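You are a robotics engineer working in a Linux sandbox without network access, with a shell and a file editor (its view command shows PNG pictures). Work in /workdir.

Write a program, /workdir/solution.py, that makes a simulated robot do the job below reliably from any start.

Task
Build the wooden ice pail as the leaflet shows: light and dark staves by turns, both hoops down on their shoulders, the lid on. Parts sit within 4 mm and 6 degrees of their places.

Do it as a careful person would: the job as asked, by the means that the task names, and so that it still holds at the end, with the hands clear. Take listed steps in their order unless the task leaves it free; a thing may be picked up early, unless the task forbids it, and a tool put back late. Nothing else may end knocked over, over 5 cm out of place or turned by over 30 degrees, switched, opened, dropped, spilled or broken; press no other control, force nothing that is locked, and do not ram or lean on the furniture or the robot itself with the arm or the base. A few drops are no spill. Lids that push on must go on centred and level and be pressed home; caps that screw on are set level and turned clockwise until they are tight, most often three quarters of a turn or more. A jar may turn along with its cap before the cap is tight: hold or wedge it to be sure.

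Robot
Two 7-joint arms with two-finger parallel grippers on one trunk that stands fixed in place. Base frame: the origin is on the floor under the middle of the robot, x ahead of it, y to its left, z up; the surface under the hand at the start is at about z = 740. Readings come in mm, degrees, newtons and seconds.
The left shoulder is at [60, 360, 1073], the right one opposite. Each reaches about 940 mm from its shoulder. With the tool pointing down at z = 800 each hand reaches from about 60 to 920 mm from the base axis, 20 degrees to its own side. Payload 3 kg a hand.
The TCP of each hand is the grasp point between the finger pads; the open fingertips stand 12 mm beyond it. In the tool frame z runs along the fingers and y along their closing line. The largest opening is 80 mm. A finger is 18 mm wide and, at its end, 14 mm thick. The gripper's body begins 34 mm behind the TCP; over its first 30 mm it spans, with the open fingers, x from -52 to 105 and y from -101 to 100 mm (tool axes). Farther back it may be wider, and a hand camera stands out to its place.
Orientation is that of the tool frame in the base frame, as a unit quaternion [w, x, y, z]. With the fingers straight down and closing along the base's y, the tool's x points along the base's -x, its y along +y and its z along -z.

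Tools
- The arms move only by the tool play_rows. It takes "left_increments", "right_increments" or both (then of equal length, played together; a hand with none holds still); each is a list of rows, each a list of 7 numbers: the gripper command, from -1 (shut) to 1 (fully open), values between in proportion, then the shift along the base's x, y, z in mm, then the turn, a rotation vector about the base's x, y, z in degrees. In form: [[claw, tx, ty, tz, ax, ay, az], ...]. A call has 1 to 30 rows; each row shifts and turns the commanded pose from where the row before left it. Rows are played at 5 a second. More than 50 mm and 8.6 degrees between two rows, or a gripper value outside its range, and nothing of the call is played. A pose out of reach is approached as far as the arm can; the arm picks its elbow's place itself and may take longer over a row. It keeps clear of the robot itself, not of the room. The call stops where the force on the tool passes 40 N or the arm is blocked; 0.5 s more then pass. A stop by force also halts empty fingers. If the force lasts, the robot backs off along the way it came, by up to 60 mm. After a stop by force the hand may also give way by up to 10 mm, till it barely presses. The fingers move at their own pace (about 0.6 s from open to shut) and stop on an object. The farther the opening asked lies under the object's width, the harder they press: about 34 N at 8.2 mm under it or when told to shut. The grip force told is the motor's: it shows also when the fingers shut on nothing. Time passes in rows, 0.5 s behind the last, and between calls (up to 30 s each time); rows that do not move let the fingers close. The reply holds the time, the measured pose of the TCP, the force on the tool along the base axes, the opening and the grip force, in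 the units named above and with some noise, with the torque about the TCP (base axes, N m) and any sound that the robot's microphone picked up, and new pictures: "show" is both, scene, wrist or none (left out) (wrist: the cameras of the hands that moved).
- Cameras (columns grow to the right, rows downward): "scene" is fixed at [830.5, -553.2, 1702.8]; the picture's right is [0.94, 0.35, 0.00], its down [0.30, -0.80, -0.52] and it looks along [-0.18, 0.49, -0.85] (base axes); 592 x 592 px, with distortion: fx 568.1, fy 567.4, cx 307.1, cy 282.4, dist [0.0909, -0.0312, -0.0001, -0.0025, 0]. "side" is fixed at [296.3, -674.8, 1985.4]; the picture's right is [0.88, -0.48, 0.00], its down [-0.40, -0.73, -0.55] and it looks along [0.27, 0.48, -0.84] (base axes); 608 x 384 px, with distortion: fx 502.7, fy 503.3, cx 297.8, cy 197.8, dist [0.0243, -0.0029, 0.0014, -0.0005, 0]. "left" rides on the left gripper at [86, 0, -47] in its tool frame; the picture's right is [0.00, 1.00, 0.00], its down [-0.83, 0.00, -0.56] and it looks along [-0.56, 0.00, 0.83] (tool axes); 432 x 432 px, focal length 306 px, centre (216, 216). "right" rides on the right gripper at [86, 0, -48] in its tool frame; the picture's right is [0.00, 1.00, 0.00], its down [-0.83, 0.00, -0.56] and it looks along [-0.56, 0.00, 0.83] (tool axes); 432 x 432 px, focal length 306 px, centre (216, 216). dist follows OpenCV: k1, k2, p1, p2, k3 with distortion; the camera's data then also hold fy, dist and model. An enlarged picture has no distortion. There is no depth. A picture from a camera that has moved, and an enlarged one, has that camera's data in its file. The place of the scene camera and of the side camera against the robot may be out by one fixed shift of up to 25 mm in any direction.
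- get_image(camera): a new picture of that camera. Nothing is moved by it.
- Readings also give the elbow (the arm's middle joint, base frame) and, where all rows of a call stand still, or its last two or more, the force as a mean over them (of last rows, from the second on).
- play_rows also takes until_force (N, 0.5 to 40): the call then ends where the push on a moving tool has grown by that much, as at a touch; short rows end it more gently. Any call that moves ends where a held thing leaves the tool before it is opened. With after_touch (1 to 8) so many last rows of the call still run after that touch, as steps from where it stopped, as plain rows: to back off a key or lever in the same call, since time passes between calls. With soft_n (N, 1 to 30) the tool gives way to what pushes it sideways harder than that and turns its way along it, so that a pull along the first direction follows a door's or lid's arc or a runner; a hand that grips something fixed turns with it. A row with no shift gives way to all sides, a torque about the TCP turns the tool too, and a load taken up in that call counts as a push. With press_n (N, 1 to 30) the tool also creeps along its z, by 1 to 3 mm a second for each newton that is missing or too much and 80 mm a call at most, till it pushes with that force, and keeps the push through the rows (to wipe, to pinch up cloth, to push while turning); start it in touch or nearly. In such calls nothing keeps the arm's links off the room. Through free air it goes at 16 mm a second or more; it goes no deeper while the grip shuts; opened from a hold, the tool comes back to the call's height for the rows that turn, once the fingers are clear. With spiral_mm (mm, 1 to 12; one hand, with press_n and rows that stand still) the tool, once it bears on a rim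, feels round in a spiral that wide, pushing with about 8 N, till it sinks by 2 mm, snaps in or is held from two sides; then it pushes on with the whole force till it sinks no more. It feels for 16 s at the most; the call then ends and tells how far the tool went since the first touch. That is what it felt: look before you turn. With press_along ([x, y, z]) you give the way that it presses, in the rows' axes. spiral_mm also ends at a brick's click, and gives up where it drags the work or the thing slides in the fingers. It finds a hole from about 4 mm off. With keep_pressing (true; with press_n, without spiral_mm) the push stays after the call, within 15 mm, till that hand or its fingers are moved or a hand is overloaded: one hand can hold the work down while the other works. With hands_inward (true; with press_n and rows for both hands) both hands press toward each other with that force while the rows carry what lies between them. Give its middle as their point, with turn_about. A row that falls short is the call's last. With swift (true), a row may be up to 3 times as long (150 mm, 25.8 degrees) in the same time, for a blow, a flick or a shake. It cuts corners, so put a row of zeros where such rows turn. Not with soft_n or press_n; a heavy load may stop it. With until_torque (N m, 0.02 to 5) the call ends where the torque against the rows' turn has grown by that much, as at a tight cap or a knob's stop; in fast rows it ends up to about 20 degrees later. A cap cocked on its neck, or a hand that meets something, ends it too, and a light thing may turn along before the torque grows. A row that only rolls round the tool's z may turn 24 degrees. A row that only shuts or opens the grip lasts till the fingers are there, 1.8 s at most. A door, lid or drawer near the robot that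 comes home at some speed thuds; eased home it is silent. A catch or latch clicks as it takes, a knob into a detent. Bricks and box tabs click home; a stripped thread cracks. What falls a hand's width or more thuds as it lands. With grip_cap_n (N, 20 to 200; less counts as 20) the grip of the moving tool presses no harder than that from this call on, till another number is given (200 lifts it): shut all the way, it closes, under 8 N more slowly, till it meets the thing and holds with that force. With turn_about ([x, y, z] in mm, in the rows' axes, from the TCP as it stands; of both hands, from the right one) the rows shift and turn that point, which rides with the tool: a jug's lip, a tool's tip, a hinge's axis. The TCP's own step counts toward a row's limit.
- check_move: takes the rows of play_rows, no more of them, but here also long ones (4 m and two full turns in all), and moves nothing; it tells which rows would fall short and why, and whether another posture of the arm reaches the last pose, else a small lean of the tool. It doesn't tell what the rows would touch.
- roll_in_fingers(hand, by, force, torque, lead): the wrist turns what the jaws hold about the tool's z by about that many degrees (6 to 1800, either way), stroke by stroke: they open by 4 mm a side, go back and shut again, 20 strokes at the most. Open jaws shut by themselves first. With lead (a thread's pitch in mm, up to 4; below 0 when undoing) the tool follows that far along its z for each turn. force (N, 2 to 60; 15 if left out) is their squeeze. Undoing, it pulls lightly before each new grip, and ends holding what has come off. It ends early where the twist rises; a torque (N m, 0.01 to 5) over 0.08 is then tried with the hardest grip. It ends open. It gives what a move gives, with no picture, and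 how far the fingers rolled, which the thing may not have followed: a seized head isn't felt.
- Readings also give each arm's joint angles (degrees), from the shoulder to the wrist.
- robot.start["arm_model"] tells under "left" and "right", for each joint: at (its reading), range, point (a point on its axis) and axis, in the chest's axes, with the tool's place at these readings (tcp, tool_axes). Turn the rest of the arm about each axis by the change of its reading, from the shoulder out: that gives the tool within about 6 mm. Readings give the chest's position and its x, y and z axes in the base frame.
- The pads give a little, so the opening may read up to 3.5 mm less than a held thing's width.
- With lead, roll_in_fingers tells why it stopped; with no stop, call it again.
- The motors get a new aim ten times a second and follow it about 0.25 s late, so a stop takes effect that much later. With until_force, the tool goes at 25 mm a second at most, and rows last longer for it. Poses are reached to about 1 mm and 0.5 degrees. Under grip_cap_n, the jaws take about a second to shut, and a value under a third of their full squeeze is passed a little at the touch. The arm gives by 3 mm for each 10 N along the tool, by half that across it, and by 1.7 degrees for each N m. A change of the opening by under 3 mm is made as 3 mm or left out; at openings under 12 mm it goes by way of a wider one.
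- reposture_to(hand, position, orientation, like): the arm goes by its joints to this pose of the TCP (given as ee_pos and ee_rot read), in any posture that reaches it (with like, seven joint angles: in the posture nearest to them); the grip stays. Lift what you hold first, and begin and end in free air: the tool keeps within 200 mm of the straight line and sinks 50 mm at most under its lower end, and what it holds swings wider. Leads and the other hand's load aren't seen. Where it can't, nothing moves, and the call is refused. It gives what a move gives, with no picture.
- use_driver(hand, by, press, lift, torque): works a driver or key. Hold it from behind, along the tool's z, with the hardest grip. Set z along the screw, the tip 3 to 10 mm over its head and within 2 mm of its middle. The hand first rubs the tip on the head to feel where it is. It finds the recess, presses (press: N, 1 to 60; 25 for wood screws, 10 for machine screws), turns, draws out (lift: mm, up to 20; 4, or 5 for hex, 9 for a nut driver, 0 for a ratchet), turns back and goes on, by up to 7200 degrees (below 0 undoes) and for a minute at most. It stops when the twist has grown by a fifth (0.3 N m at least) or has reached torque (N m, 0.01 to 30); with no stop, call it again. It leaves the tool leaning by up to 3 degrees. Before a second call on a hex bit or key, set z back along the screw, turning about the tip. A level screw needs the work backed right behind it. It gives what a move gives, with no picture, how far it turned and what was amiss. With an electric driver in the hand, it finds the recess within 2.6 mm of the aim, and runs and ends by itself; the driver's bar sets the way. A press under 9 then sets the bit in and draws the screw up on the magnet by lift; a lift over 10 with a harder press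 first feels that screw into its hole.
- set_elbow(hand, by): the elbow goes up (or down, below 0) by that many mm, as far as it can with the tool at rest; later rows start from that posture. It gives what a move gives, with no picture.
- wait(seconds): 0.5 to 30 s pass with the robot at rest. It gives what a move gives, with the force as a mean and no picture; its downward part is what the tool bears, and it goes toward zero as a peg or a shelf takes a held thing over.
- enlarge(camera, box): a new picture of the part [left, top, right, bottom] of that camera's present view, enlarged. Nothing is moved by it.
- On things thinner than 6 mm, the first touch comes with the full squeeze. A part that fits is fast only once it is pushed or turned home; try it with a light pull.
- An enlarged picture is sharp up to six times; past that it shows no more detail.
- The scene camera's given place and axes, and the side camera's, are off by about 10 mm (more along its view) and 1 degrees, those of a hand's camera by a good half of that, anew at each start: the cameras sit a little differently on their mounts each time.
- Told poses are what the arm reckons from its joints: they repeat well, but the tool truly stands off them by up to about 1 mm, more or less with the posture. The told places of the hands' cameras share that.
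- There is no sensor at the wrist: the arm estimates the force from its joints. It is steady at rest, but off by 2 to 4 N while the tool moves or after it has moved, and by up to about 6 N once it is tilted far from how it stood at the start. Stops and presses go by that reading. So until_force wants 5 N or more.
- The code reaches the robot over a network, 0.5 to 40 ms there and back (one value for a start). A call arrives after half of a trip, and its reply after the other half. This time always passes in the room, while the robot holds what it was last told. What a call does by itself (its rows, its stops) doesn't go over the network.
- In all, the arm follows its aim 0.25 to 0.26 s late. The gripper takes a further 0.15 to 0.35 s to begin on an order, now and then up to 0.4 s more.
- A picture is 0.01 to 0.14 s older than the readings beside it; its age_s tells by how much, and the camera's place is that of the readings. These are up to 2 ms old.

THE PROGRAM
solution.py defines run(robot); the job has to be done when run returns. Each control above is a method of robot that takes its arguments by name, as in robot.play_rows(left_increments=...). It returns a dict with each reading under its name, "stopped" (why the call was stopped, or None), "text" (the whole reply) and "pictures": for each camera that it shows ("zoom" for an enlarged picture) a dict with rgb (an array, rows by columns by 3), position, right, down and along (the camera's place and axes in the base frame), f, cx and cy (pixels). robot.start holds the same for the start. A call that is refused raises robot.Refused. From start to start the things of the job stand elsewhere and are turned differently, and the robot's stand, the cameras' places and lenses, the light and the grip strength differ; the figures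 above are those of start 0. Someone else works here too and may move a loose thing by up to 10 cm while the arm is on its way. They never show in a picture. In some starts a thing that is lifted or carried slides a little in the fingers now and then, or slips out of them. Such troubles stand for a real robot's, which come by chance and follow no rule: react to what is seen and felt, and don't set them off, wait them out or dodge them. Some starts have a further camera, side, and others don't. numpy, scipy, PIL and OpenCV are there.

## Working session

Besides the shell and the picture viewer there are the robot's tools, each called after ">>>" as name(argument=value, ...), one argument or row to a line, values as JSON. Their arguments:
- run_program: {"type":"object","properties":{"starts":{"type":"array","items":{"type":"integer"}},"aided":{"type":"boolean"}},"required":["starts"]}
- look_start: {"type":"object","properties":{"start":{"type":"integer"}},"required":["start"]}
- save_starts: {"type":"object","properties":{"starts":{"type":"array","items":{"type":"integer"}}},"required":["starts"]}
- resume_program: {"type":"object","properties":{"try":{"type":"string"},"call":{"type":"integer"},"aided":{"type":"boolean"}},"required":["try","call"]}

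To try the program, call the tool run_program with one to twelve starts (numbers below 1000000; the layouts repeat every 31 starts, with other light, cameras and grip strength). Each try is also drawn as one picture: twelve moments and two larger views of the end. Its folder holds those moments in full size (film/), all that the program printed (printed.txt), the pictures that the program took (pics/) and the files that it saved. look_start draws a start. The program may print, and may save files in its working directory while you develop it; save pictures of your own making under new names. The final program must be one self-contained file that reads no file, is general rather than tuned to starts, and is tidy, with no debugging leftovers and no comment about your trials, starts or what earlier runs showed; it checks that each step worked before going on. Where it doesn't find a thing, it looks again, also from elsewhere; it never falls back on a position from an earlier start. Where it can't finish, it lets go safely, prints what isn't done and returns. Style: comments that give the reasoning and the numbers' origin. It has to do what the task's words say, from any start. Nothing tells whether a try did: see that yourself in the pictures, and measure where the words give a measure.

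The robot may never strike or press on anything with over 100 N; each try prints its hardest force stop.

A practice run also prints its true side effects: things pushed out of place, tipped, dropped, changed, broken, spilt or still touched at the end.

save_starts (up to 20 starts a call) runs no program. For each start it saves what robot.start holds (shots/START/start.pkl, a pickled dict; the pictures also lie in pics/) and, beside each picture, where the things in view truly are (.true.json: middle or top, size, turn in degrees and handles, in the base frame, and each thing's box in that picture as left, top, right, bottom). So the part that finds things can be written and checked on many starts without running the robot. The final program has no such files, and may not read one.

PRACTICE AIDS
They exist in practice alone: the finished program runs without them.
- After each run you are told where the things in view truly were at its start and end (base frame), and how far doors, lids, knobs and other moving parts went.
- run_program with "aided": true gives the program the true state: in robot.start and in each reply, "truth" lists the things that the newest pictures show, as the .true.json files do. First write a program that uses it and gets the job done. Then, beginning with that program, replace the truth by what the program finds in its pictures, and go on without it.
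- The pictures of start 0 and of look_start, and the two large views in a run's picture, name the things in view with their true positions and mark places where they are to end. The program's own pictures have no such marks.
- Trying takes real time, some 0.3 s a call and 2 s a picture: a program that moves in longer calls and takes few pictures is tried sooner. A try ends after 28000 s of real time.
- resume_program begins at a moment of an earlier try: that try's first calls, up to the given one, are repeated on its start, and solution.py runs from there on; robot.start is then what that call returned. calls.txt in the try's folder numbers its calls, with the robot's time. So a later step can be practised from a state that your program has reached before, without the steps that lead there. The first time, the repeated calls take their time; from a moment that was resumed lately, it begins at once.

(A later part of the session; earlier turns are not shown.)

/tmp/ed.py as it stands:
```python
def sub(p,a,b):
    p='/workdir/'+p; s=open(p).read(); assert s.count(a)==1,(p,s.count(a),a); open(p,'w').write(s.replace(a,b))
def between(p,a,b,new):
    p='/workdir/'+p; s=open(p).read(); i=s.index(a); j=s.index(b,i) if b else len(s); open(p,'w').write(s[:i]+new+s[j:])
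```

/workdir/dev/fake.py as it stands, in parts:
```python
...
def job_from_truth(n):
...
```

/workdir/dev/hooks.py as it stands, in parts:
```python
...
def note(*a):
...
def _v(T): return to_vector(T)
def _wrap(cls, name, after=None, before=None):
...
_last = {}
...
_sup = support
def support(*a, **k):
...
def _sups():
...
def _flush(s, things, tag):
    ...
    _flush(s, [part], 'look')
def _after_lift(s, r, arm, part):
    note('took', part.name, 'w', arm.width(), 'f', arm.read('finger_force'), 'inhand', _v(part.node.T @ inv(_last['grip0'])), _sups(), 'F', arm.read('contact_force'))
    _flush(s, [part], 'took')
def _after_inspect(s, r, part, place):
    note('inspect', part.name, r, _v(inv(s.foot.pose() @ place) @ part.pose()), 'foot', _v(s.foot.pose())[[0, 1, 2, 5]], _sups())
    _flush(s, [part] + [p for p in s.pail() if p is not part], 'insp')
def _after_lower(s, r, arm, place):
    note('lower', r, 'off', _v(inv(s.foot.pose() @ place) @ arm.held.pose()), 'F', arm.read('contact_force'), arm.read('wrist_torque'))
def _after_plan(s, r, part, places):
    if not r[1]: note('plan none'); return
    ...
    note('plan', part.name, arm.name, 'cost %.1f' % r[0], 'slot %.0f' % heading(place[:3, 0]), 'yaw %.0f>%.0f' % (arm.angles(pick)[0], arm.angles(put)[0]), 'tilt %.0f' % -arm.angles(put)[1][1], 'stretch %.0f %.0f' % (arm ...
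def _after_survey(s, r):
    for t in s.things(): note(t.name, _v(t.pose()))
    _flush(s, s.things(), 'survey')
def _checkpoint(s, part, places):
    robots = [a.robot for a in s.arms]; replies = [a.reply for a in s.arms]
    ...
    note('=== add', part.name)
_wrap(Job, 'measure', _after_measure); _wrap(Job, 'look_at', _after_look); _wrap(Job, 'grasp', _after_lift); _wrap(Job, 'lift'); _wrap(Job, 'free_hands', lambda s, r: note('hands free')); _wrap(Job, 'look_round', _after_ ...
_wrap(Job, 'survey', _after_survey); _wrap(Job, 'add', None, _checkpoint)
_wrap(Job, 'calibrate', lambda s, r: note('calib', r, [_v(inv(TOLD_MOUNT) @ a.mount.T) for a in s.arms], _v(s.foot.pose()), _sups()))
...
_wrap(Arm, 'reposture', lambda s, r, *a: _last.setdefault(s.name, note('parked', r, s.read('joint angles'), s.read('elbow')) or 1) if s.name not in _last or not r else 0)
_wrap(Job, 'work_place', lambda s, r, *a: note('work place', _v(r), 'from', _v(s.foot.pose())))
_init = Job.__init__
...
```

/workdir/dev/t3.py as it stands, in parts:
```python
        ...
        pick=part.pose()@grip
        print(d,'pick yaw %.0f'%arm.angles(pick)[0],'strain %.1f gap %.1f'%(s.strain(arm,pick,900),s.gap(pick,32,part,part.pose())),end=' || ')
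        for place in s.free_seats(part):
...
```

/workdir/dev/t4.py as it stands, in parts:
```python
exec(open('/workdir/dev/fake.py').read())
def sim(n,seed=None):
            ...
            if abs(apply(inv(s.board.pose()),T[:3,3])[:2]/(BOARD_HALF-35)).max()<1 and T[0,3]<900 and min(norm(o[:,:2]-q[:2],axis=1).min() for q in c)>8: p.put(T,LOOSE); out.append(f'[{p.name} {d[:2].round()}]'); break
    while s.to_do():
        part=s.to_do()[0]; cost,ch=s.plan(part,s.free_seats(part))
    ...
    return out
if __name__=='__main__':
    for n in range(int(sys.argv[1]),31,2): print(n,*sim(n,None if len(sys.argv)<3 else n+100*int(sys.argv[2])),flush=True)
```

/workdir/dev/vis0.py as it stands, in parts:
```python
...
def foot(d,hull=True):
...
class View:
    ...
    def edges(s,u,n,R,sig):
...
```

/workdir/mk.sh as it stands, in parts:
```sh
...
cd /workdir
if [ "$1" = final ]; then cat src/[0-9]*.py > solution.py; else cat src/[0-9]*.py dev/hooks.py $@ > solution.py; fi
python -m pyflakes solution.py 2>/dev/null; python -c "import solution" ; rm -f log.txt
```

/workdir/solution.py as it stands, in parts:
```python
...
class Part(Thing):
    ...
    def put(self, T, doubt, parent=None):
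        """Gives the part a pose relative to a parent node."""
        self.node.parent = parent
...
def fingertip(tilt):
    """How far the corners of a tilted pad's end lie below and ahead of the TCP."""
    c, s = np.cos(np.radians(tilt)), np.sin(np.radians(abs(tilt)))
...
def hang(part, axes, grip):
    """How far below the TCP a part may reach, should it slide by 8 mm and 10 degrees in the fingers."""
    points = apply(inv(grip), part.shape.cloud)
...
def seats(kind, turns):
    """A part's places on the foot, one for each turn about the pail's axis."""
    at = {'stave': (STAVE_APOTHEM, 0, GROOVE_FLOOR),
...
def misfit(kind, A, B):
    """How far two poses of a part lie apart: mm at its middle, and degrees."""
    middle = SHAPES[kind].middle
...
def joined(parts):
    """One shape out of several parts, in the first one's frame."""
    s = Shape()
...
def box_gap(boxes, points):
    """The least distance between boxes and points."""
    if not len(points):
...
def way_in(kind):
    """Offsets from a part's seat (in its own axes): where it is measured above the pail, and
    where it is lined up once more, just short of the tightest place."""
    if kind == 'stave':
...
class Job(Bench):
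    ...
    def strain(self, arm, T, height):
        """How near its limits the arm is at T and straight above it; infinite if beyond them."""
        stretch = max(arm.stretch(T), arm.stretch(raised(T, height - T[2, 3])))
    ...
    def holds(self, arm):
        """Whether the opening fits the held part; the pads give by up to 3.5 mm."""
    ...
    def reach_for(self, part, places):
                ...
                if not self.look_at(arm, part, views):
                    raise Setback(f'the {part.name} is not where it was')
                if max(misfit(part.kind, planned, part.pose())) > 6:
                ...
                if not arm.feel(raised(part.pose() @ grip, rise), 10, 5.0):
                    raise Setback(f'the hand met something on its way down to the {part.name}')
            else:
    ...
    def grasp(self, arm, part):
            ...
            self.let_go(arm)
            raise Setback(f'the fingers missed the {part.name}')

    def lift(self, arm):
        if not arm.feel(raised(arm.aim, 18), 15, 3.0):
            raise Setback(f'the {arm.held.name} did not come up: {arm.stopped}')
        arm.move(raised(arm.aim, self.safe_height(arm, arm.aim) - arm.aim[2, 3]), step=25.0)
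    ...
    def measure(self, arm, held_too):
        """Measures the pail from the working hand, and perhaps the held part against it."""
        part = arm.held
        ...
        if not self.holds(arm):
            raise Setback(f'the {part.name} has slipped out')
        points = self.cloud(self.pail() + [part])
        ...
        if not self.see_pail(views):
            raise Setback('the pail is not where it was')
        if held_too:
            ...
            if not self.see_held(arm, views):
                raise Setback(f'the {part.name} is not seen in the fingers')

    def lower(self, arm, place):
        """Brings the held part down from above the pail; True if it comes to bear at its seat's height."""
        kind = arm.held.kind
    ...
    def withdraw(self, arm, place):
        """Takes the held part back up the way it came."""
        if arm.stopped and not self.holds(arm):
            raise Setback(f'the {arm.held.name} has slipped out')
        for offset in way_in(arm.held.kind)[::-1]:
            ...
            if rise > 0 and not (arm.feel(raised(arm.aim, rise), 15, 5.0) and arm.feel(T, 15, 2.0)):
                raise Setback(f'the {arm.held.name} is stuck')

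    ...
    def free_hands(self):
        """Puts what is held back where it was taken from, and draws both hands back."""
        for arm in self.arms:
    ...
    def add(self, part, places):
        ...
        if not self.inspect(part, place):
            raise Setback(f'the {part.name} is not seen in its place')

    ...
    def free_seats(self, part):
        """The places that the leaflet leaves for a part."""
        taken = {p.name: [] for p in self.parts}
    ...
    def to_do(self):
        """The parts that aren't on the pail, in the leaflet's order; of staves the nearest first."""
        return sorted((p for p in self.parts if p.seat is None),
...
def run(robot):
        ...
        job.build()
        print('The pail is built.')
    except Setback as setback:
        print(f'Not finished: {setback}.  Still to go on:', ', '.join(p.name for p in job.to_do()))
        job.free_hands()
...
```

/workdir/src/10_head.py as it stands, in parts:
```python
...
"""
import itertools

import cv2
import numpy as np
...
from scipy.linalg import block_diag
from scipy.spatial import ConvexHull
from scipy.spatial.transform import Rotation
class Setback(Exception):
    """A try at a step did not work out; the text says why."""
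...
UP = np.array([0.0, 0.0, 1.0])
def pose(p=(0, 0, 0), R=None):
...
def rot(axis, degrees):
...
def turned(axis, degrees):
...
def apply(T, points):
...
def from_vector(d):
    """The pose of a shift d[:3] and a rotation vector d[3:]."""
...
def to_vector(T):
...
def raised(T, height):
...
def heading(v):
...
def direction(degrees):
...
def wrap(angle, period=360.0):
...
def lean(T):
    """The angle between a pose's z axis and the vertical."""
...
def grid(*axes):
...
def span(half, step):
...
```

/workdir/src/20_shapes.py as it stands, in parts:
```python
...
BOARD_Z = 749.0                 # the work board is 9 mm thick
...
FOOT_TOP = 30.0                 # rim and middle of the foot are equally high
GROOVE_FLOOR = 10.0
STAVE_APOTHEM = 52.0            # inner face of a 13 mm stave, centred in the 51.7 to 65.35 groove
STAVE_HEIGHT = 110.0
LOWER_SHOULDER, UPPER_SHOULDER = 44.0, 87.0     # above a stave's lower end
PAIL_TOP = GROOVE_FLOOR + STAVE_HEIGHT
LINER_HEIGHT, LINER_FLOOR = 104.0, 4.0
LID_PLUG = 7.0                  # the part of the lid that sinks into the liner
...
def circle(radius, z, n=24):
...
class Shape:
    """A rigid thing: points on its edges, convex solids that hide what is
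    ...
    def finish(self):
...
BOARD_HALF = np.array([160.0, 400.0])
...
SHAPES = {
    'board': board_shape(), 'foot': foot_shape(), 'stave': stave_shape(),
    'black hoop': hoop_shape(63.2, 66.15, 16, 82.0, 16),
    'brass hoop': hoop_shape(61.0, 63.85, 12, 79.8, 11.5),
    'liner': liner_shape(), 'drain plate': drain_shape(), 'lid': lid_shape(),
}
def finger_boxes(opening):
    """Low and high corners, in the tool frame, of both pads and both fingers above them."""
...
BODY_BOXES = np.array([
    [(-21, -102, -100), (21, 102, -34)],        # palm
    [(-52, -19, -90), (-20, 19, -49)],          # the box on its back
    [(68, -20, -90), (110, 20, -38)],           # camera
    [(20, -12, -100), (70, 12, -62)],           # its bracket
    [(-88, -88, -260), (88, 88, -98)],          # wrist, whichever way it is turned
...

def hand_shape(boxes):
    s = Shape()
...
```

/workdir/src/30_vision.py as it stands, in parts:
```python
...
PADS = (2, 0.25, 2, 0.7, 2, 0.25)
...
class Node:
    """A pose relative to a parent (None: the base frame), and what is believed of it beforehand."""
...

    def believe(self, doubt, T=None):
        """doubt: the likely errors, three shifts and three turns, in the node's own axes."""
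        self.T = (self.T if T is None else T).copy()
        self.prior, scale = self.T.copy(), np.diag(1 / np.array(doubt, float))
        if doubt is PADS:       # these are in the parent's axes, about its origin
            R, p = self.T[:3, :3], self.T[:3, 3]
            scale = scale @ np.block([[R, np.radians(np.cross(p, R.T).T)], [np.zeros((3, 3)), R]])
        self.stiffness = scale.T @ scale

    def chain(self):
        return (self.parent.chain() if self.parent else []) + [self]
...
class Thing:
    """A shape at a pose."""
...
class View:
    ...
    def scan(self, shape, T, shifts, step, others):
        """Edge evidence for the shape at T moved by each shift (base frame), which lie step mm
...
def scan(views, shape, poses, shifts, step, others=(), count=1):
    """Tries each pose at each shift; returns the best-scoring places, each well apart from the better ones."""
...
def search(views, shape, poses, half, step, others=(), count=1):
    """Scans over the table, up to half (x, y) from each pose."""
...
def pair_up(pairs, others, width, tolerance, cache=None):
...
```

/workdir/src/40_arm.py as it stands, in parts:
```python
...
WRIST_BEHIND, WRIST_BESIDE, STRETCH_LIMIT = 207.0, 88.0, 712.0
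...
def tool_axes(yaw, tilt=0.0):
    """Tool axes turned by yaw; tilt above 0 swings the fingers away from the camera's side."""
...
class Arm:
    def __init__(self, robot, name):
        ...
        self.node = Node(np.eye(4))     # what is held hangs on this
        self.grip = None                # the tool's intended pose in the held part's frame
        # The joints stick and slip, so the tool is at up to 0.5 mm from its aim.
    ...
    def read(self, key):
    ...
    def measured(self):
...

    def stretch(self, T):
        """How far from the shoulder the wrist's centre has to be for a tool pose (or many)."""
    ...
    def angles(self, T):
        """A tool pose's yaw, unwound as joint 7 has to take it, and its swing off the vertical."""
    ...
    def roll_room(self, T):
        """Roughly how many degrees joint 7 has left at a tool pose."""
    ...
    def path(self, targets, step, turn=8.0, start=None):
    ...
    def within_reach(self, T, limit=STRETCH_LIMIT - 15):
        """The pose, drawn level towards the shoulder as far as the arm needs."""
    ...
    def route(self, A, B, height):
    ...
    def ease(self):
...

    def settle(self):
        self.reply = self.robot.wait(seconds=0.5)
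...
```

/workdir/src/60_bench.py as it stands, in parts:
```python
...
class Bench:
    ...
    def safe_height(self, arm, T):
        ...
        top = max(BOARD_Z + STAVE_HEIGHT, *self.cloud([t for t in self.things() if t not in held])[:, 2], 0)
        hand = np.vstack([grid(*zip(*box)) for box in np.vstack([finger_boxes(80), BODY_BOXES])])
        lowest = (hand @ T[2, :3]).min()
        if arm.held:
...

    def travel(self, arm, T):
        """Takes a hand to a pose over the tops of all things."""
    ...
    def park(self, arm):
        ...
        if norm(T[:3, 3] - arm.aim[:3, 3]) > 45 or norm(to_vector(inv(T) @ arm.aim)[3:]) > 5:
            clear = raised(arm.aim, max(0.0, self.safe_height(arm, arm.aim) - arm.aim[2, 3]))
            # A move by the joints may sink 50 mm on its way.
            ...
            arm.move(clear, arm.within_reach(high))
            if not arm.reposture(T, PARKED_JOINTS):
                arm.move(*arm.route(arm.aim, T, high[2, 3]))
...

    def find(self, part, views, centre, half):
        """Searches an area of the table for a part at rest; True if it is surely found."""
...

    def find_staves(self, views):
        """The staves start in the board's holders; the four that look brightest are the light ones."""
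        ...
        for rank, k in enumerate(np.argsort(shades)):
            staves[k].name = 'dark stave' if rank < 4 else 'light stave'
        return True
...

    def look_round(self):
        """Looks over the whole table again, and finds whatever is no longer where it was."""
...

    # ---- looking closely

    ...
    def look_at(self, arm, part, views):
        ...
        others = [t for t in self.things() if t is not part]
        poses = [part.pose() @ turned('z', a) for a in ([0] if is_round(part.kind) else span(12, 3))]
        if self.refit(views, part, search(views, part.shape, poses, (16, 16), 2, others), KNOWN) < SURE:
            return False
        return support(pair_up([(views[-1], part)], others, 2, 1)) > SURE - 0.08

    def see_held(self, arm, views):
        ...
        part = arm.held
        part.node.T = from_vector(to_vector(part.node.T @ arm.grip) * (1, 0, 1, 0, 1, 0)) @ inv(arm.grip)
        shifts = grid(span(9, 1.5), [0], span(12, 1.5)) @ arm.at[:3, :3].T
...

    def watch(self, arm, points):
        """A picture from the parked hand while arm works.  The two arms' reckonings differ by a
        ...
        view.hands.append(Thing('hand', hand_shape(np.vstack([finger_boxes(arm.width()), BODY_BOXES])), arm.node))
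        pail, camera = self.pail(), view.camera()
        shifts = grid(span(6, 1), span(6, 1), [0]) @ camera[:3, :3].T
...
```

```bash
cd /workdir; cat > dev/t5.py <<'E'
exec(open('/workdir/dev/fake.py').read())
for n in sys.argv[1:]:
    s=job_from_truth(int(n))
    s.foot.put(pose((715,-22,BOARD_Z),rot('z',3)),STANDING)
    for k,p in enumerate(s.parts[:8]):
        p.seat=seats('stave',[45*k])[0]; p.put(p.seat,SEATED,s.foot.node)
    part=s.to_do()[0]; print(n,[(p.name,to_vector(p.pose())[[0,1,5]].round()) for p in s.to_do()])
    arm=s.arms[0]
    for grip,d in grips(part.kind):
        pick=part.pose()@grip
        print(d,'pick yaw %.0f'%arm.angles(pick)[0],'stretch %.0f strain %.1f gap %.1f'%(arm.stretch(pick),s.strain(arm,pick,900),s.gap(pick,32,part,part.pose())),end=' || ')
        for place in s.free_seats(part):
            put=s.foot.pose()@place@grip
            print('%.0f'%arm.angles(put)[0],'%.1f %.1f'%(s.strain(arm,put,900),s.gap(put,26,part,s.foot.pose()@place)),end=' | ')
        print()
E
python dev/t5.py 12 18 21
```

```text
12 [('black hoop', array([791., 363.,  47.])), ('brass hoop', array([ 766., -383.,   -6.])), ('liner', array([795., 161., 156.])), ('drain plate', array([ 708., -193.,  -90.])), ('lid', array([ 832., -205., -169.]))]
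0.0 pick yaw 47 stretch 602 strain 0.0 gap 7.4 || 3 0.0 0.0 | 93 inf 0.0 | -177 inf 0.0 | -87 0.0 0.0 | 
7.0 pick yaw 47 stretch 588 strain 0.0 gap 2.0 || 3 0.0 0.0 | 93 inf 0.0 | -177 inf 0.0 | -87 0.0 0.0 | 
12.0 pick yaw 47 stretch 578 strain 0.0 gap 0.0 || 3 0.0 3.0 | 93 inf 0.0 | -177 inf 3.0 | -87 0.0 3.0 | 
17.0 pick yaw 47 stretch 570 strain 0.0 gap 0.0 || 3 0.0 4.4 | 93 inf 0.0 | -177 inf 4.4 | -87 0.0 4.4 | 
23.0 pick yaw 47 stretch 562 strain 0.0 gap 0.0 || 3 0.0 4.4 | 93 inf 0.0 | -177 inf 4.4 | -87 0.0 4.4 | 
30.0 pick yaw 47 stretch 554 strain 0.0 gap -6.2 || 3 0.0 4.4 | 93 inf 0.0 | -177 inf 4.4 | -87 0.0 2.6 | 
0.0 pick yaw -133 stretch 705 strain 15.0 gap 31.0 || -177 inf 0.0 | -87 0.0 0.0 | 3 0.0 0.0 | 93 inf 0.0 | 
7.0 pick yaw -133 stretch 724 strain inf gap 22.1 || -177 inf 0.0 | -87 0.0 0.0 | 3 0.0 0.0 | 93 inf 0.0 | 
12.0 pick yaw -133 stretch 738 strain inf gap 14.3 || -177 inf 3.0 | -87 0.0 3.0 | 3 0.0 3.0 | 93 inf 0.0 | 
17.0 pick yaw -133 stretch 753 strain inf gap 6.8 || -177 inf 4.4 | -87 0.0 4.4 | 3 0.0 4.4 | 93 inf 0.0 | 
23.0 pick yaw -133 stretch 771 strain inf gap -1.8 || -177 inf 4.4 | -87 0.0 4.4 | 3 0.0 4.4 | 93 inf 0.0 | 
30.0 pick yaw -133 stretch 793 strain inf gap -10.9 || -177 inf 4.4 | -87 0.0 2.6 | 3 0.0 4.4 | 93 inf 0.0 | 
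18 [('black hoop', array([793., 310.,  54.])), ('brass hoop', array([ 790., -346.,    0.])), ('liner', array([820., 132., -90.])), ('drain plate', array([ 718., -193.,  -90.])), ('lid', array([ 842., -186.,  -90.]))]
0.0 pick yaw 54 stretch 618 strain 0.0 gap 0.0 || 3 0.0 0.0 | 93 inf 0.0 | -177 inf 0.0 | -87 0.0 0.0 | 
7.0 pick yaw 54 stretch 608 strain 0.0 gap 0.0 || 3 0.0 0.0 | 93 inf 0.0 | -177 inf 0.0 | -87 0.0 0.0 | 
12.0 pick yaw 54 stretch 601 strain 0.0 gap 0.0 || 3 0.0 3.0 | 93 inf 0.0 | -177 inf 0.0 | -87 0.0 0.0 | 
17.0 pick yaw 54 stretch 596 strain 0.0 gap 0.0 || 3 0.0 4.4 | 93 inf 0.0 | -177 inf 0.0 | -87 0.0 0.0 | 
23.0 pick yaw 54 stretch 590 strain 0.0 gap 0.0 || 3 0.0 4.4 | 93 inf 0.0 | -177 inf 0.0 | -87 0.0 0.0 | 
30.0 pick yaw 54 stretch 585 strain 0.0 gap -6.2 || 3 0.0 4.4 | 93 inf 0.0 | -177 inf 0.0 | -87 0.0 0.0 | 
0.0 pick yaw -126 stretch 698 strain 10.7 gap 31.0 || -177 inf 0.0 | -87 0.0 0.0 | 3 0.0 0.0 | 93 inf 0.0 | 
7.0 pick yaw -126 stretch 713 strain 19.9 gap 31.5 || -177 inf 0.0 | -87 0.0 0.0 | 3 0.0 0.0 | 93 inf 0.0 | 
12.0 pick yaw -126 stretch 725 strain inf gap 28.9 || -177 inf 0.0 | -87 0.0 0.0 | 3 0.0 3.0 | 93 inf 0.0 | 
17.0 pick yaw -126 stretch 737 strain inf gap 19.3 || -177 inf 0.0 | -87 0.0 0.0 | 3 0.0 4.4 | 93 inf 0.0 | 
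23.0 pick yaw -126 stretch 753 strain inf gap 7.6 || -177 inf 0.0 | -87 0.0 0.0 | 3 0.0 4.4 | 93 inf 0.0 | 
30.0 pick yaw -126 stretch 771 strain inf gap -6.2 || -177 inf 0.0 | -87 0.0 0.0 | 3 0.0 4.4 | 93 inf 0.0 | 
21 [('black hoop', array([ 791.,  339., -149.])), ('brass hoop', array([ 754., -325.,  131.])), ('liner', array([803., 172., -89.])), ('drain plate', array([ 709., -156.,  -89.])), ('lid', array([ 833., -146.,  -89.]))]
0.0 pick yaw -149 stretch 716 strain 21.7 gap 6.4 || 3 0.0 0.0 | 93 inf 0.0 | -177 inf 0.0 | -87 0.0 0.0 | 
7.0 pick yaw -149 stretch 739 strain inf gap -5.6 || 3 0.0 0.0 | 93 inf 0.0 | -177 inf 0.0 | -87 0.0 0.0 | 
12.0 pick yaw -149 stretch 755 strain inf gap -13.8 || 3 0.0 3.0 | 93 inf 3.0 | -177 inf 3.0 | -87 0.0 3.0 | 
17.0 pick yaw -149 stretch 773 strain inf gap -21.5 || 3 0.0 4.4 | 93 inf 4.4 | -177 inf 4.4 | -87 0.0 4.4 | 
23.0 pick yaw -149 stretch 794 strain inf gap -30.1 || 3 0.0 4.4 | 93 inf 4.4 | -177 inf 4.4 | -87 0.0 4.4 | 
30.0 pick yaw -149 stretch 819 strain inf gap -39.1 || 3 0.0 4.4 | 93 inf 4.4 | -177 inf 4.4 | -87 0.0 4.4 | 
0.0 pick yaw 31 stretch 590 strain 0.0 gap 0.0 || -177 inf 0.0 | -87 0.0 0.0 | 3 0.0 0.0 | 93 inf 0.0 | 
7.0 pick yaw 31 stretch 571 strain 0.0 gap 0.0 || -177 inf 0.0 | -87 0.0 0.0 | 3 0.0 0.0 | 93 inf 0.0 | 
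12.0 pick yaw 31 stretch 559 strain 0.0 gap 0.0 || -177 inf 3.0 | -87 0.0 3.0 | 3 0.0 3.0 | 93 inf 3.0 | 
17.0 pick yaw 31 stretch 548 strain 0.0 gap 0.0 || -177 inf 4.4 | -87 0.0 4.4 | 3 0.0 4.4 | 93 inf 4.4 | 
23.0 pick yaw 31 stretch 537 strain 0.0 gap 0.0 || -177 inf 4.4 | -87 0.0 4.4 | 3 0.0 4.4 | 93 inf 4.4 | 
30.0 pick yaw 31 stretch 527 strain 0.0 gap -6.2 || -177 inf 4.4 | -87 0.0 4.4 | 3 0.0 4.4 | 93 inf 4.4 | 
```

```bash
cd /workdir; cp -r src /tmp/src_bak1; cat > src/50_parts.py <<'E'
# ------------------------------------------------------------------- parts

# What is believed of a pose before a fit (likely errors: shifts, then turns).
STANDING = (20, 20, 0.7, 0.15, 0.15, 15)        # flat on the board
LOOSE = (20, 20, 5, 3, 3, 15)                   # at rest somewhere, perhaps over the board's edge
KNOWN = (4, 4, 1, 0.6, 0.6, 3)                  # where it was last seen
PLACED = (2, 2, 2, 1.5, 1.5, 1.5)               # just let go of
SEATED = (0.4, 0.4, 0.3, 0.4, 0.4, 0.6)         # the play that the fits leave
# Support (see there) is about 0.6 to 0.9 for a true fit, and under 0.45 for chance edges.
SURE = 0.5


class Part(Thing):
    def __init__(self, name, kind, T):
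        super().__init__(name, SHAPES[kind], Node(T, LOOSE))
        self.kind, self.seat = kind, None       # seat: its place on the foot, once it is there
        self.tried = []                         # the tool poses at which it has been taken

    def put(self, T, doubt, parent=None):
        """Gives the part a pose relative to a parent node."""
        self.node.parent = parent
        self.node.believe(doubt, T)


def is_round(kind):
    return kind in ('liner', 'drain plate', 'lid')


def has_fallen(T):
    return lean(T) > 45


def spun(kind, T, turns):
    """A part's pose, turned by each angle about the vertical through its middle."""
    if is_round(kind) and lean(T) < 5:
        return [T]
    middle = apply(T, SHAPES[kind].middle)
    return [pose(middle) @ turned('z', a) @ pose(-middle) @ T for a in turns]


def resting(kind, point, tip=0.0):
    """A part at rest on the board with its middle over a point, tipped over by an angle."""
    shape, R = SHAPES[kind], rot('y', tip)
    return pose((*(point - R @ shape.middle)[:2], BOARD_Z - (shape.cloud @ R[2]).min()), R)


def lookalikes(kind, T):
    """Poses in which a part has nearly the same outline as at T."""
    if kind.endswith('hoop'):           # only the lugs tell these apart
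        return [T @ turned('z', a) for a in (0, 45, 90, 135)]
    middle = SHAPES[kind].middle
    flips = {'stave': 'xyz', 'liner': 'x'}.get(kind, '') if has_fallen(T) else ''
    return [T] + [T @ pose(middle) @ turned(axis, 180) @ pose(-middle) for axis in flips]


def misfit(kind, A, B):
    """How far two poses of a part lie apart: mm at its middle, and degrees."""
    middle = SHAPES[kind].middle
    D = inv(A) @ B
    return norm(apply(D, middle) - middle), lean(D) if is_round(kind) else norm(to_vector(D)[3:])


def seats(kind, turns):
    """A part's places on the foot, one for each turn about the pail's axis."""
    at = {'stave': (STAVE_APOTHEM, 0, GROOVE_FLOOR),
          'black hoop': (0, 0, GROOVE_FLOOR + LOWER_SHOULDER),
          'brass hoop': (0, 0, GROOVE_FLOOR + UPPER_SHOULDER - 1),      # it sinks 1 mm past the shoulder's edge
          'liner': (0, 0, FOOT_TOP), 'drain plate': (0, 0, FOOT_TOP + LINER_FLOOR),
          'lid': (0, 0, FOOT_TOP + LINER_HEIGHT - LID_PLUG)}[kind]
    return [turned('z', turn) @ pose(at) for turn in turns]


def joined(parts):
    """One shape out of several parts, in the first one's frame."""
    s = Shape()
    for part in parts:
        T, shape = inv(parts[0].pose()) @ part.pose(), part.shape
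        s.points += list(apply(T, shape.points))
        s.tangents += list(shape.tangents @ T[:3, :3].T)
        s.lengths += list(shape.lengths)
        s.cloud += list(apply(T, shape.cloud))
        s.solids += [planes @ inv(T) for planes in shape.solids]
    return s.finish()


# ------------------------------------------------------------------- grips

# T: the tool's pose in the part's frame; dislike: a cost that ranks the grips; width: of the
# part between the pads; coming and leaving: the openings to come down with and to let go with.
Grip = namedtuple('Grip', 'T dislike width coming leaving')


def fingertip(tilt):
    """How far the corners of a tilted pad's end lie below and ahead of the TCP."""
    c, s = np.cos(np.radians(tilt)), np.sin(np.radians(abs(tilt)))
    return 12 * c + 9 * s, 9 * c + 12 * s


def grips(kind, fallen=False):
    """The ways to take a part.  A tilt about the closing line keeps the pads flat, and gains reach or room."""
    if kind == 'stave' and fallen:
        # Across the width of its top step, with the fingertips down on the board: it lies either
        # on its flat face or on its two shoulders, which put the board at x = 10 there.
        for (side, board), yaw, tilt in itertools.product(((1, 0.0), (-1, 10.0)), (0, 180), (15, 30, 45)):
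            axes = rot('y', side * (90 - tilt)) @ tool_axes(yaw)
            yield Grip(pose((board + side * fingertip(tilt)[0], 0, 99), axes), 0.5 * abs(tilt - 30), 49.5, 72, 68)
    elif kind == 'stave':
        # By the faces of the thin top step, 2 mm clear of the shoulder.
        for yaw, tilt in grid((90, -90), span(30, 7.5)):
            at = (4.05, 0, UPPER_SHOULDER + 2 + fingertip(tilt)[0])
            yield Grip(pose(at, tool_axes(yaw, tilt)), 0.25 * abs(tilt), 8.1, 30, 17)
    elif kind.endswith('hoop'):
        # By a lug, camera outside.  A tilt keeps the palm off the staves, but puts less pad on the lug.
        for yaw, tilt in grid((0, 180), (0, 7, 12, 17, 23, 30)):
            below, ahead = fingertip(tilt)
            at = -(SHAPES[kind].outer + 1.2 + ahead) * direction(yaw) + (below + 1.0) * UP
            yield Grip(pose(at, tool_axes(yaw, tilt)), 1.0 * tilt, 16, 32, 26)
    elif kind == 'liner':
        # By the top 12 mm of its wall: seated, the rim is only 14 mm higher than the staves.
        tilts = (-45, -35, 35, 45) if fallen else span(24, 12)
        for side, flip, tilt in grid(np.arange(0, 360, 30), (90, -90), tilts):
            at = 48.5 * direction(side) + (LINER_HEIGHT - 12 + fingertip(tilt)[0]) * UP
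            yield Grip(pose(at, tool_axes(side + flip, tilt)), 0.6 * abs(tilt), 4, 26, 14)
    else:
        # By the knob.
        for yaw, tilt in grid(np.arange(0, 360, 20), (0, 10, 20, -10, -20, -30, -40)):
            height, width = (81.0, 16) if kind == 'drain plate' else (max(37.0, 20.5 + fingertip(tilt)[0]), 26)
            yield Grip(pose(height * UP, tool_axes(yaw, tilt)), 0.4 * abs(tilt), width, width + 24, width + 12)


def hang(part, axes, grip):
    """How far below the TCP a part may reach, should it slide by 8 mm and 10 degrees in the fingers."""
    points = apply(inv(grip), part.shape.cloud)
    return 8 - min((points @ (axes @ rot('y', turn))[2]).min() for turn in (-10, 0, 10))


def box_gap(boxes, points):
    """The least distance between boxes and points."""
    if not len(points):
        return np.inf
    outside = np.maximum(boxes[:, None, 0] - points, points - boxes[:, None, 1])
    return norm(np.maximum(outside, 0), axis=2).min()


E
cat > src/65_plan.py <<'E'
# --------------------------------------------------- choosing how to do it

# place: the part's pose to be, in the foot's frame; blockers: loose parts in the hand's way.
Plan = namedtuple('Plan', 'cost part arm grip place blockers')
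# Costs are in about the worth of one degree of tilt at a hoop's lug.
BLOCKER_COST = 45.0


class Planner(Bench):
    def free_seats(self, part):
        """The places that the leaflet leaves for a part."""
        taken = defaultdict(list)
        for p in self.pail()[1:]:
            taken[p.name].append(heading(p.seat[:3, 0]))
        if part.kind == 'stave':
            turns = 90 * np.arange(4) + (45 if part.name == 'dark stave' else 0)
            turns = [t for t in turns if all(abs(wrap(t - u)) > 1 for u in taken[part.name])]
        elif part.kind.endswith('hoop'):        # lugs over light staves, and over each other
            others = taken['black hoop'] + taken['brass hoop']
            turns = others[0] + np.array([0, 180]) if others else (0, 90, 180, 270)
        else:
            turns = np.arange(0, 360, 30)
        return seats(part.kind, turns)

    def free_spots(self, part, keep_clear):
        """Places where a part can stand on the board, away from other things and from some points."""
        radius = norm(part.shape.cloud[:, :2] - part.shape.middle[:2], axis=1).max()
        taken = np.vstack([self.cloud([t for t in self.things() if t is not part]), keep_clear])
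        points = apply(self.board.pose(), grid(*[span(half - radius - 10, 12) for half in BOARD_HALF], [0]))
        room = KDTree(taken[:, :2]).query(points[:, :2])[0] - radius
        # More than 45 mm of room is of no use; then the shorter way counts.
        worth = np.minimum(room, 45) - 0.05 * norm(points - part.middle(), axis=1)
        spots = []
        for k in np.argsort(-worth):
            if room[k] > 8 and len(spots) < 8 and all(norm(points[k] - p) > 45 for p in spots):
                spots.append(points[k])
        turns = np.arange(0, 360, 60 if is_round(part.kind) else 30)
        return [inv(self.foot.pose()) @ pose(p) @ turned('z', a) @ pose(-p) @ resting(part.kind, p)
                for p in spots for a in turns]

    def gaps(self, T, opening, part, part_pose):
        """The hand's clearance from each thing on its way straight down to T, where it grips the part."""
        hand = np.vstack([finger_boxes(opening), BODY_BOXES])
        gaps = {part: box_gap(BODY_BOXES, apply(inv(T) @ part_pose, part.shape.cloud))}
        for thing in self.things():
            if thing is not part:
                points = self.cloud([thing])
                points = points[norm(points[:, :2] - T[:2, 3], axis=1) < 170 + 1.5 * (180 - lean(T))]
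                gaps[thing] = min(box_gap(hand, apply(inv(raised(T, rise)), points)) for rise in (0, 12, 28, 50, 80))
        body = apply(inv(self.board.pose()) @ T, corners_of(BODY_BOXES))
        # The leaflet leans back at about 45 degrees from 200 mm behind the board's middle.
        gaps[self.board] = min(gaps[self.board], body[:, 2].min(), 0.7 * (body[:, 2] - body[:, 0] + 200).min())
        return gaps

    def strain(self, arm, T, height):
        """How near its limits the arm is at T and straight above it; infinite if beyond them."""
        stretch = max(arm.stretch(T), arm.stretch(raised(T, height - T[2, 3])))
        room = arm.roll_room(T) if stretch < STRETCH_LIMIT + 6 else -1
        return np.inf if room < 0 else 0.6 * max(0.0, stretch - 680) + 0.5 * max(0.0, 40 - room)

    def options(self, part, places):
        """All ways within reach to bring a part to one of the places, with their costs, the cheapest first."""
        rest, foot = part.pose(), self.foot.pose()
        top = self.cloud([t for t in self.things() if t is not part])[:, 2].max() + HEADROOM
        options = []
        for arm, grip in itertools.product(self.arms, grips(part.kind, has_fallen(rest))):
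            pick, height = rest @ grip.T, top + hang(part, grip.T[:3, :3], grip.T)
            cost = grip.dislike + (self.strain(arm, pick, height) if lean(pick) > 100 else np.inf)
            cost += 0.1 * max(0.0, arm.side * (rest[1, 3] - foot[1, 3]))        # into the other arm's half
            # What has failed twice is tried another way, if there is one.
            cost += 10 * sum(norm(to_vector(inv(pick) @ T)) < 10 for T in part.tried[1:])
            for place in places if cost < np.inf else []:
                put = foot @ place @ grip.T
                extra = self.strain(arm, put, height)
                if extra < np.inf:
                    extra += 0.02 * abs(arm.angles(put)[0] - arm.angles(pick)[0])
                    if part.kind == 'black hoop':       # the leaflet has the lugs left and right
                        extra += 15 * abs(place[0, 0])
                    options.append((cost + extra, arm, grip, place, height))
        return sorted(options, key=lambda option: option[0])

    def plan(self, part, places, blocker_cost=np.inf):
        """The way that leaves the most reach and room, or None."""
        rest, foot = part.pose(), self.foot.pose()
        loose = [p for p in self.parts if p.seat is None and p is not part]

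        def judge(*clearances):
            gaps = {t: min(c[t] for c in clearances) for t in clearances[0]}
            blockers = [p for p in loose if gaps[p] < 3]
            least = min(gap for t, gap in gaps.items() if t not in blockers)
            return (np.inf if least < 1 else 2.0 * max(0.0, 6 - least)) + sum(blocker_cost for _ in blockers), blockers

        best, at_pick = Plan(np.inf, part, None, None, None, []), {}
        for cost, arm, grip, place, height in self.options(part, places):
            if cost >= best.cost:
                break
            pick, put = rest @ grip.T, foot @ place @ grip.T
            if id(grip) not in at_pick:
                at_pick[id(grip)] = self.gaps(pick, grip.coming, part, rest)
            if cost + judge(at_pick[id(grip)])[0] < best.cost:
                extra, blockers = judge(at_pick[id(grip)], self.gaps(put, grip.leaving, part, foot @ place))
                if cost + extra < best.cost:
                    self.make_way(arm)
                    if arm.can_follow(arm.route(arm.aim, pick, height) + arm.route(pick, put, height)):
                        best = Plan(cost + extra, part, arm, grip, place, blockers)
        return best if best.arm else None

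    def hand_room(self, plan, height):
        """Points of the space, up to a height over the board, that the hand needs for a plan."""
        hand = hand_shape(np.vstack([finger_boxes(plan.grip.coming), BODY_BOXES])).cloud
        points = np.vstack([apply(T @ plan.grip.T, hand) for T in (plan.part.pose(), self.foot.pose() @ plan.place)])
        return points[points[:, 2] < BOARD_Z + height]

    def work_place(self):
        """Where the pail should be slid to for all free slots to be in reach: (pose, points of the
        lane to it, parts that stand in the lane); None if it stands well enough as it is."""
        foot, needs = self.foot.pose(), []
        for stave in {p.name: p for p in self.parts if p.kind == 'stave' and p.seat is None}.values():
            arm = min(self.arms, key=lambda arm: norm(stave.middle() - arm.shoulder))
            tools = np.array([[seat @ grip.T for grip in grips('stave') if grip.dislike < 6]
                              for seat in self.free_seats(stave)])
            needs.append((arm, np.array([tools, raised(tools, STAVE_HEIGHT + 20)])))

        def stretch(T):
            return max(arm.stretch(T @ tools).max(0).min(1).max() for arm, tools in needs)

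        best = (stretch(foot) - 6, None)        # a smaller gain isn't worth the handling
        if best[0] < 694:
            return None
        options = []
        for x, y, turn in grid(np.arange(-200, 1, 8), span(64, 8), span(25, 5)):
            T = pose((x, y, 0)) @ foot @ turned('z', turn)
            options.append((max(stretch(T), 686.0) + 0.04 * np.hypot(x, y) + 0.08 * abs(turn), T))
        trees = {t: KDTree(self.cloud([t])[:, :2]) for t in self.things() if t not in self.pail()}
        for cost, T in sorted(options, key=lambda option: option[0]):
            if cost >= best[0]:
                break
            way = np.linspace(foot[:3, 3], T[:3, 3], 12)
            # The foot's corners reach out 75 mm, and a finger on a stave 87 mm.
            blockers = [t for t, tree in trees.items()
                        if tree.query(way[:, :2])[0].min() < (80 if t is self.board else 92)]
            cost += sum(np.inf if t.kind in ('board', 'stave') else 12.0 for t in blockers)
            if cost < best[0]:
                best = (cost, (T, np.vstack([p + circle(92, 0) for p in way]), blockers))
        return best[1]


E
cat > src/70_job.py <<'E'
# ---------------------------------------------------------------- the job

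ORDER = ('light stave', 'dark stave', 'black hoop', 'brass hoop', 'liner', 'drain plate', 'lid')
TRIES = 9               # steps in a row that bring no part on, before giving up
LOOK_HEIGHT = 75.0      # from this far above a grip, the part is in the middle of the picture


def way_in(kind):
    """Offsets from a part's seat (in its own axes): where it is measured above the pail, and
    where it is lined up once more, just short of the tightest place."""
    if kind == 'stave':
        # 6 mm further out, its bevelled sides clear the neighbours by 2.3 mm.
        return (6, 0, STAVE_HEIGHT + 16), (6, 0, FOOT_TOP - GROOVE_FLOOR + 5)
    if kind == 'black hoop':        # it has to pass the upper shoulder, with 0.6 mm to spare
        return (0, 0, STAVE_HEIGHT - LOWER_SHOULDER + 26), (0, 0, UPPER_SHOULDER - LOWER_SHOULDER + 4)
    depth = {'brass hoop': STAVE_HEIGHT - UPPER_SHOULDER + 1, 'liner': PAIL_TOP - FOOT_TOP,
             'drain plate': LINER_HEIGHT - LINER_FLOOR, 'lid': LID_PLUG}[kind]
    return (0, 0, depth + 26), (0, 0, depth + 4)


class Job(Planner):
    # ---- taking and letting go

    def take(self, plan):
        """Brings open fingers down round the part and shuts them.  False if the part turns
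        out to stand a little elsewhere, and the plan has to be made anew."""
        part, arm, grip = plan.part, plan.arm, plan.grip
        planned, views = part.pose(), []
        above = planned @ grip.T
        above = raised(above, max(LOOK_HEIGHT, self.safe_height(arm, above) - above[2, 3]))
        # Someone may have moved it, so it is measured again: from 45 mm aside, where a
        # stave shows its face, and from just above.
        self.travel(arm, min((above @ pose((0, y, 0)) for y in (45, -45)), key=arm.stretch))
        arm.jaws(grip.coming)
        for rise in (30.0, 0.0):
            if not self.look_at(arm, part, views):
                raise Setback(f'the {part.name} is not where it was')
            if max(misfit(part.kind, planned, part.pose())) > 6:
                return False
            if rise:
                arm.move(part.pose() @ inv(planned) @ above)
            if not arm.feel(raised(part.pose() @ grip.T, rise), 10, 5.0):
                raise Setback(f'the hand met something on its way down to the {part.name}')
        arm.jaws(0)
        part.tried.append(arm.aim)
        part.put(inv(arm.at) @ part.pose(), PADS, arm.node)
        arm.held, arm.grip, part.seat = part, grip, None
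        if not arm.holds():
            self.let_go(arm)
            raise Setback(f'the fingers missed the {part.name}')
        return True

    def carry(self, arm, T):
        """Lifts the held part clear, slowly at first, and takes it to a tool pose."""
        if not arm.feel(raised(arm.aim, 18), 15, 3.0):
            raise Setback(f'the {arm.held.name} did not come up: {arm.stopped}')
        arm.move(self.clear_above(arm), step=25.0)
        self.travel(arm, T)

    def tool_for(self, arm, place, offset=(0, 0, 0)):
        """The tool pose that puts the held part at an offset from a place."""
        return self.foot.pose() @ place @ pose(offset) @ inv(arm.held.node.T)

    def let_go(self, arm):
        arm.held.put(arm.held.pose(), LOOSE)
        arm.held = None
        arm.jaws(arm.grip.leaving)
        arm.feel(raised(arm.aim, 25), 10, 5.0)

    def free_hands(self):
        """Puts what is held back where it was taken from, and draws both hands back."""
        for arm in self.arms:
            part = arm.held
            if part and arm.width() > 1.0:
                try:
                    arm.feel(self.clear_above(arm), 20, 5.0)
                    self.travel(arm, raised(part.tried[-1], 45))
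                    arm.put_down(part.tried[-1], 15)
                except Setback as setback:
                    print(f'While putting the {part.name} back: {setback}')
            if part and arm.width() > 1.0:
                self.let_go(arm)
            elif part:          # it has fallen, and is looked for under the hand first
                T = part.pose()
                part.put(pose((*T[:2, 3], BOARD_Z), rot('z', heading(T[:3, 0]))), LOOSE)
                arm.held = None
            arm.feel(self.clear_above(arm), 20, 5.0)
        for arm in self.arms:
            self.park(arm)

    # ---- putting a part on the pail

    def measure(self, arm, held_too):
        """Measures the pail from the working hand, and perhaps the held part against it."""
        part = arm.held
        arm.settle()
        if not arm.holds():
            raise Setback(f'the {part.name} has slipped out')
        points = self.cloud(self.pail() + [part])
        views = [arm.picture(points, 6)]
        if not self.see_pail(views):
            raise Setback('the pail is not where it was')
        if held_too:
            views += filter(None, [self.watch(arm, points)])
            if not self.see_held(arm, views):
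                raise Setback(f'the {part.name} is not seen in the fingers')

    def lower(self, arm, place):
        """Brings the held part down from above the pail; True if it comes to bear at its seat's height."""
        kind = arm.held.kind
        high, low = way_in(kind)
        self.measure(arm, True)
        arm.move(self.tool_for(arm, place, high))
        if not arm.feel(self.tool_for(arm, place, low), 8, 5.0):
            return False
        # Low down, a stave is hidden by its neighbours, and only the pail can be measured.
        self.measure(arm, kind != 'stave')
        if not all(arm.feel(self.tool_for(arm, place, offset), 8, 1.5) for offset in (low, (0, 0, low[2]))):
            return False
        # Slowly past the mouth, and onto the seat with about 7 N.
        height = low[2]
        for stop, step in ((height - 10, 1.5), (3.0, 5.0), (-5.0, 1.0)):
            if stop < height and not arm.feel(self.tool_for(arm, place, (0, 0, stop)), 7, step):
                break
            height = min(height, stop)
        arm.ease()
        return arm.holds() and abs(arm.at[2, 3] - self.tool_for(arm, place)[2, 3]) < 1.8

    def withdraw(self, arm, place):
        """Takes the held part back up the way it came."""
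        if not arm.holds():
            raise Setback(f'the {arm.held.name} has slipped out')
        for offset in way_in(arm.held.kind)[::-1]:
            T = self.tool_for(arm, place, offset)
            rise = T[2, 3] - arm.aim[2, 3]
            if rise > 0 and not (arm.feel(raised(arm.aim, rise), 15, 5.0) and arm.feel(T, 15, 2.0)):
                raise Setback(f'the {arm.held.name} is stuck')

    def inspect(self, part, place):
        """Looks at the pail from both sides, and counts the part as seated only if it is seen there."""
        for arm in self.arms:
            self.park(arm)
        points = self.cloud(self.pail() + [part])
        self.arms[0].settle()
        views = [self.arms[0].picture(points, 10)]
        if not self.see_pail(views):
            raise Setback('the pail is not where it was')
        views += filter(None, [self.watch(self.arms[0], points)])
        part.put(place, PLACED, self.foot.node)
        rivals = scan(views, part.shape, [part.pose()], grid(span(6, 1.5), span(6, 1.5), np.arange(0, 50, 1.5)), 1.5,
                      [t for t in self.things() if t is not part])
        score = self.refit(views, part, rivals, PLACED)
        off, angle = misfit(part.kind, place, part.node.T)
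        if score < SURE or off > 2.5 or angle > 3.0:        # well inside the 4 mm and 6 degrees allowed
            part.put(part.pose(), LOOSE)
            raise Setback(f'the {part.name} is not seen in its place')
        part.seat = place
        if self.unseat_missing(views):
            raise Setback('a part has come off the pail')

    def add(self, plan):
        arm, place = plan.arm, plan.place
        if self.take(plan):
            self.carry(arm, self.tool_for(arm, place, way_in(plan.part.kind)[0]))
            for _ in range(3):
                if self.lower(arm, place):
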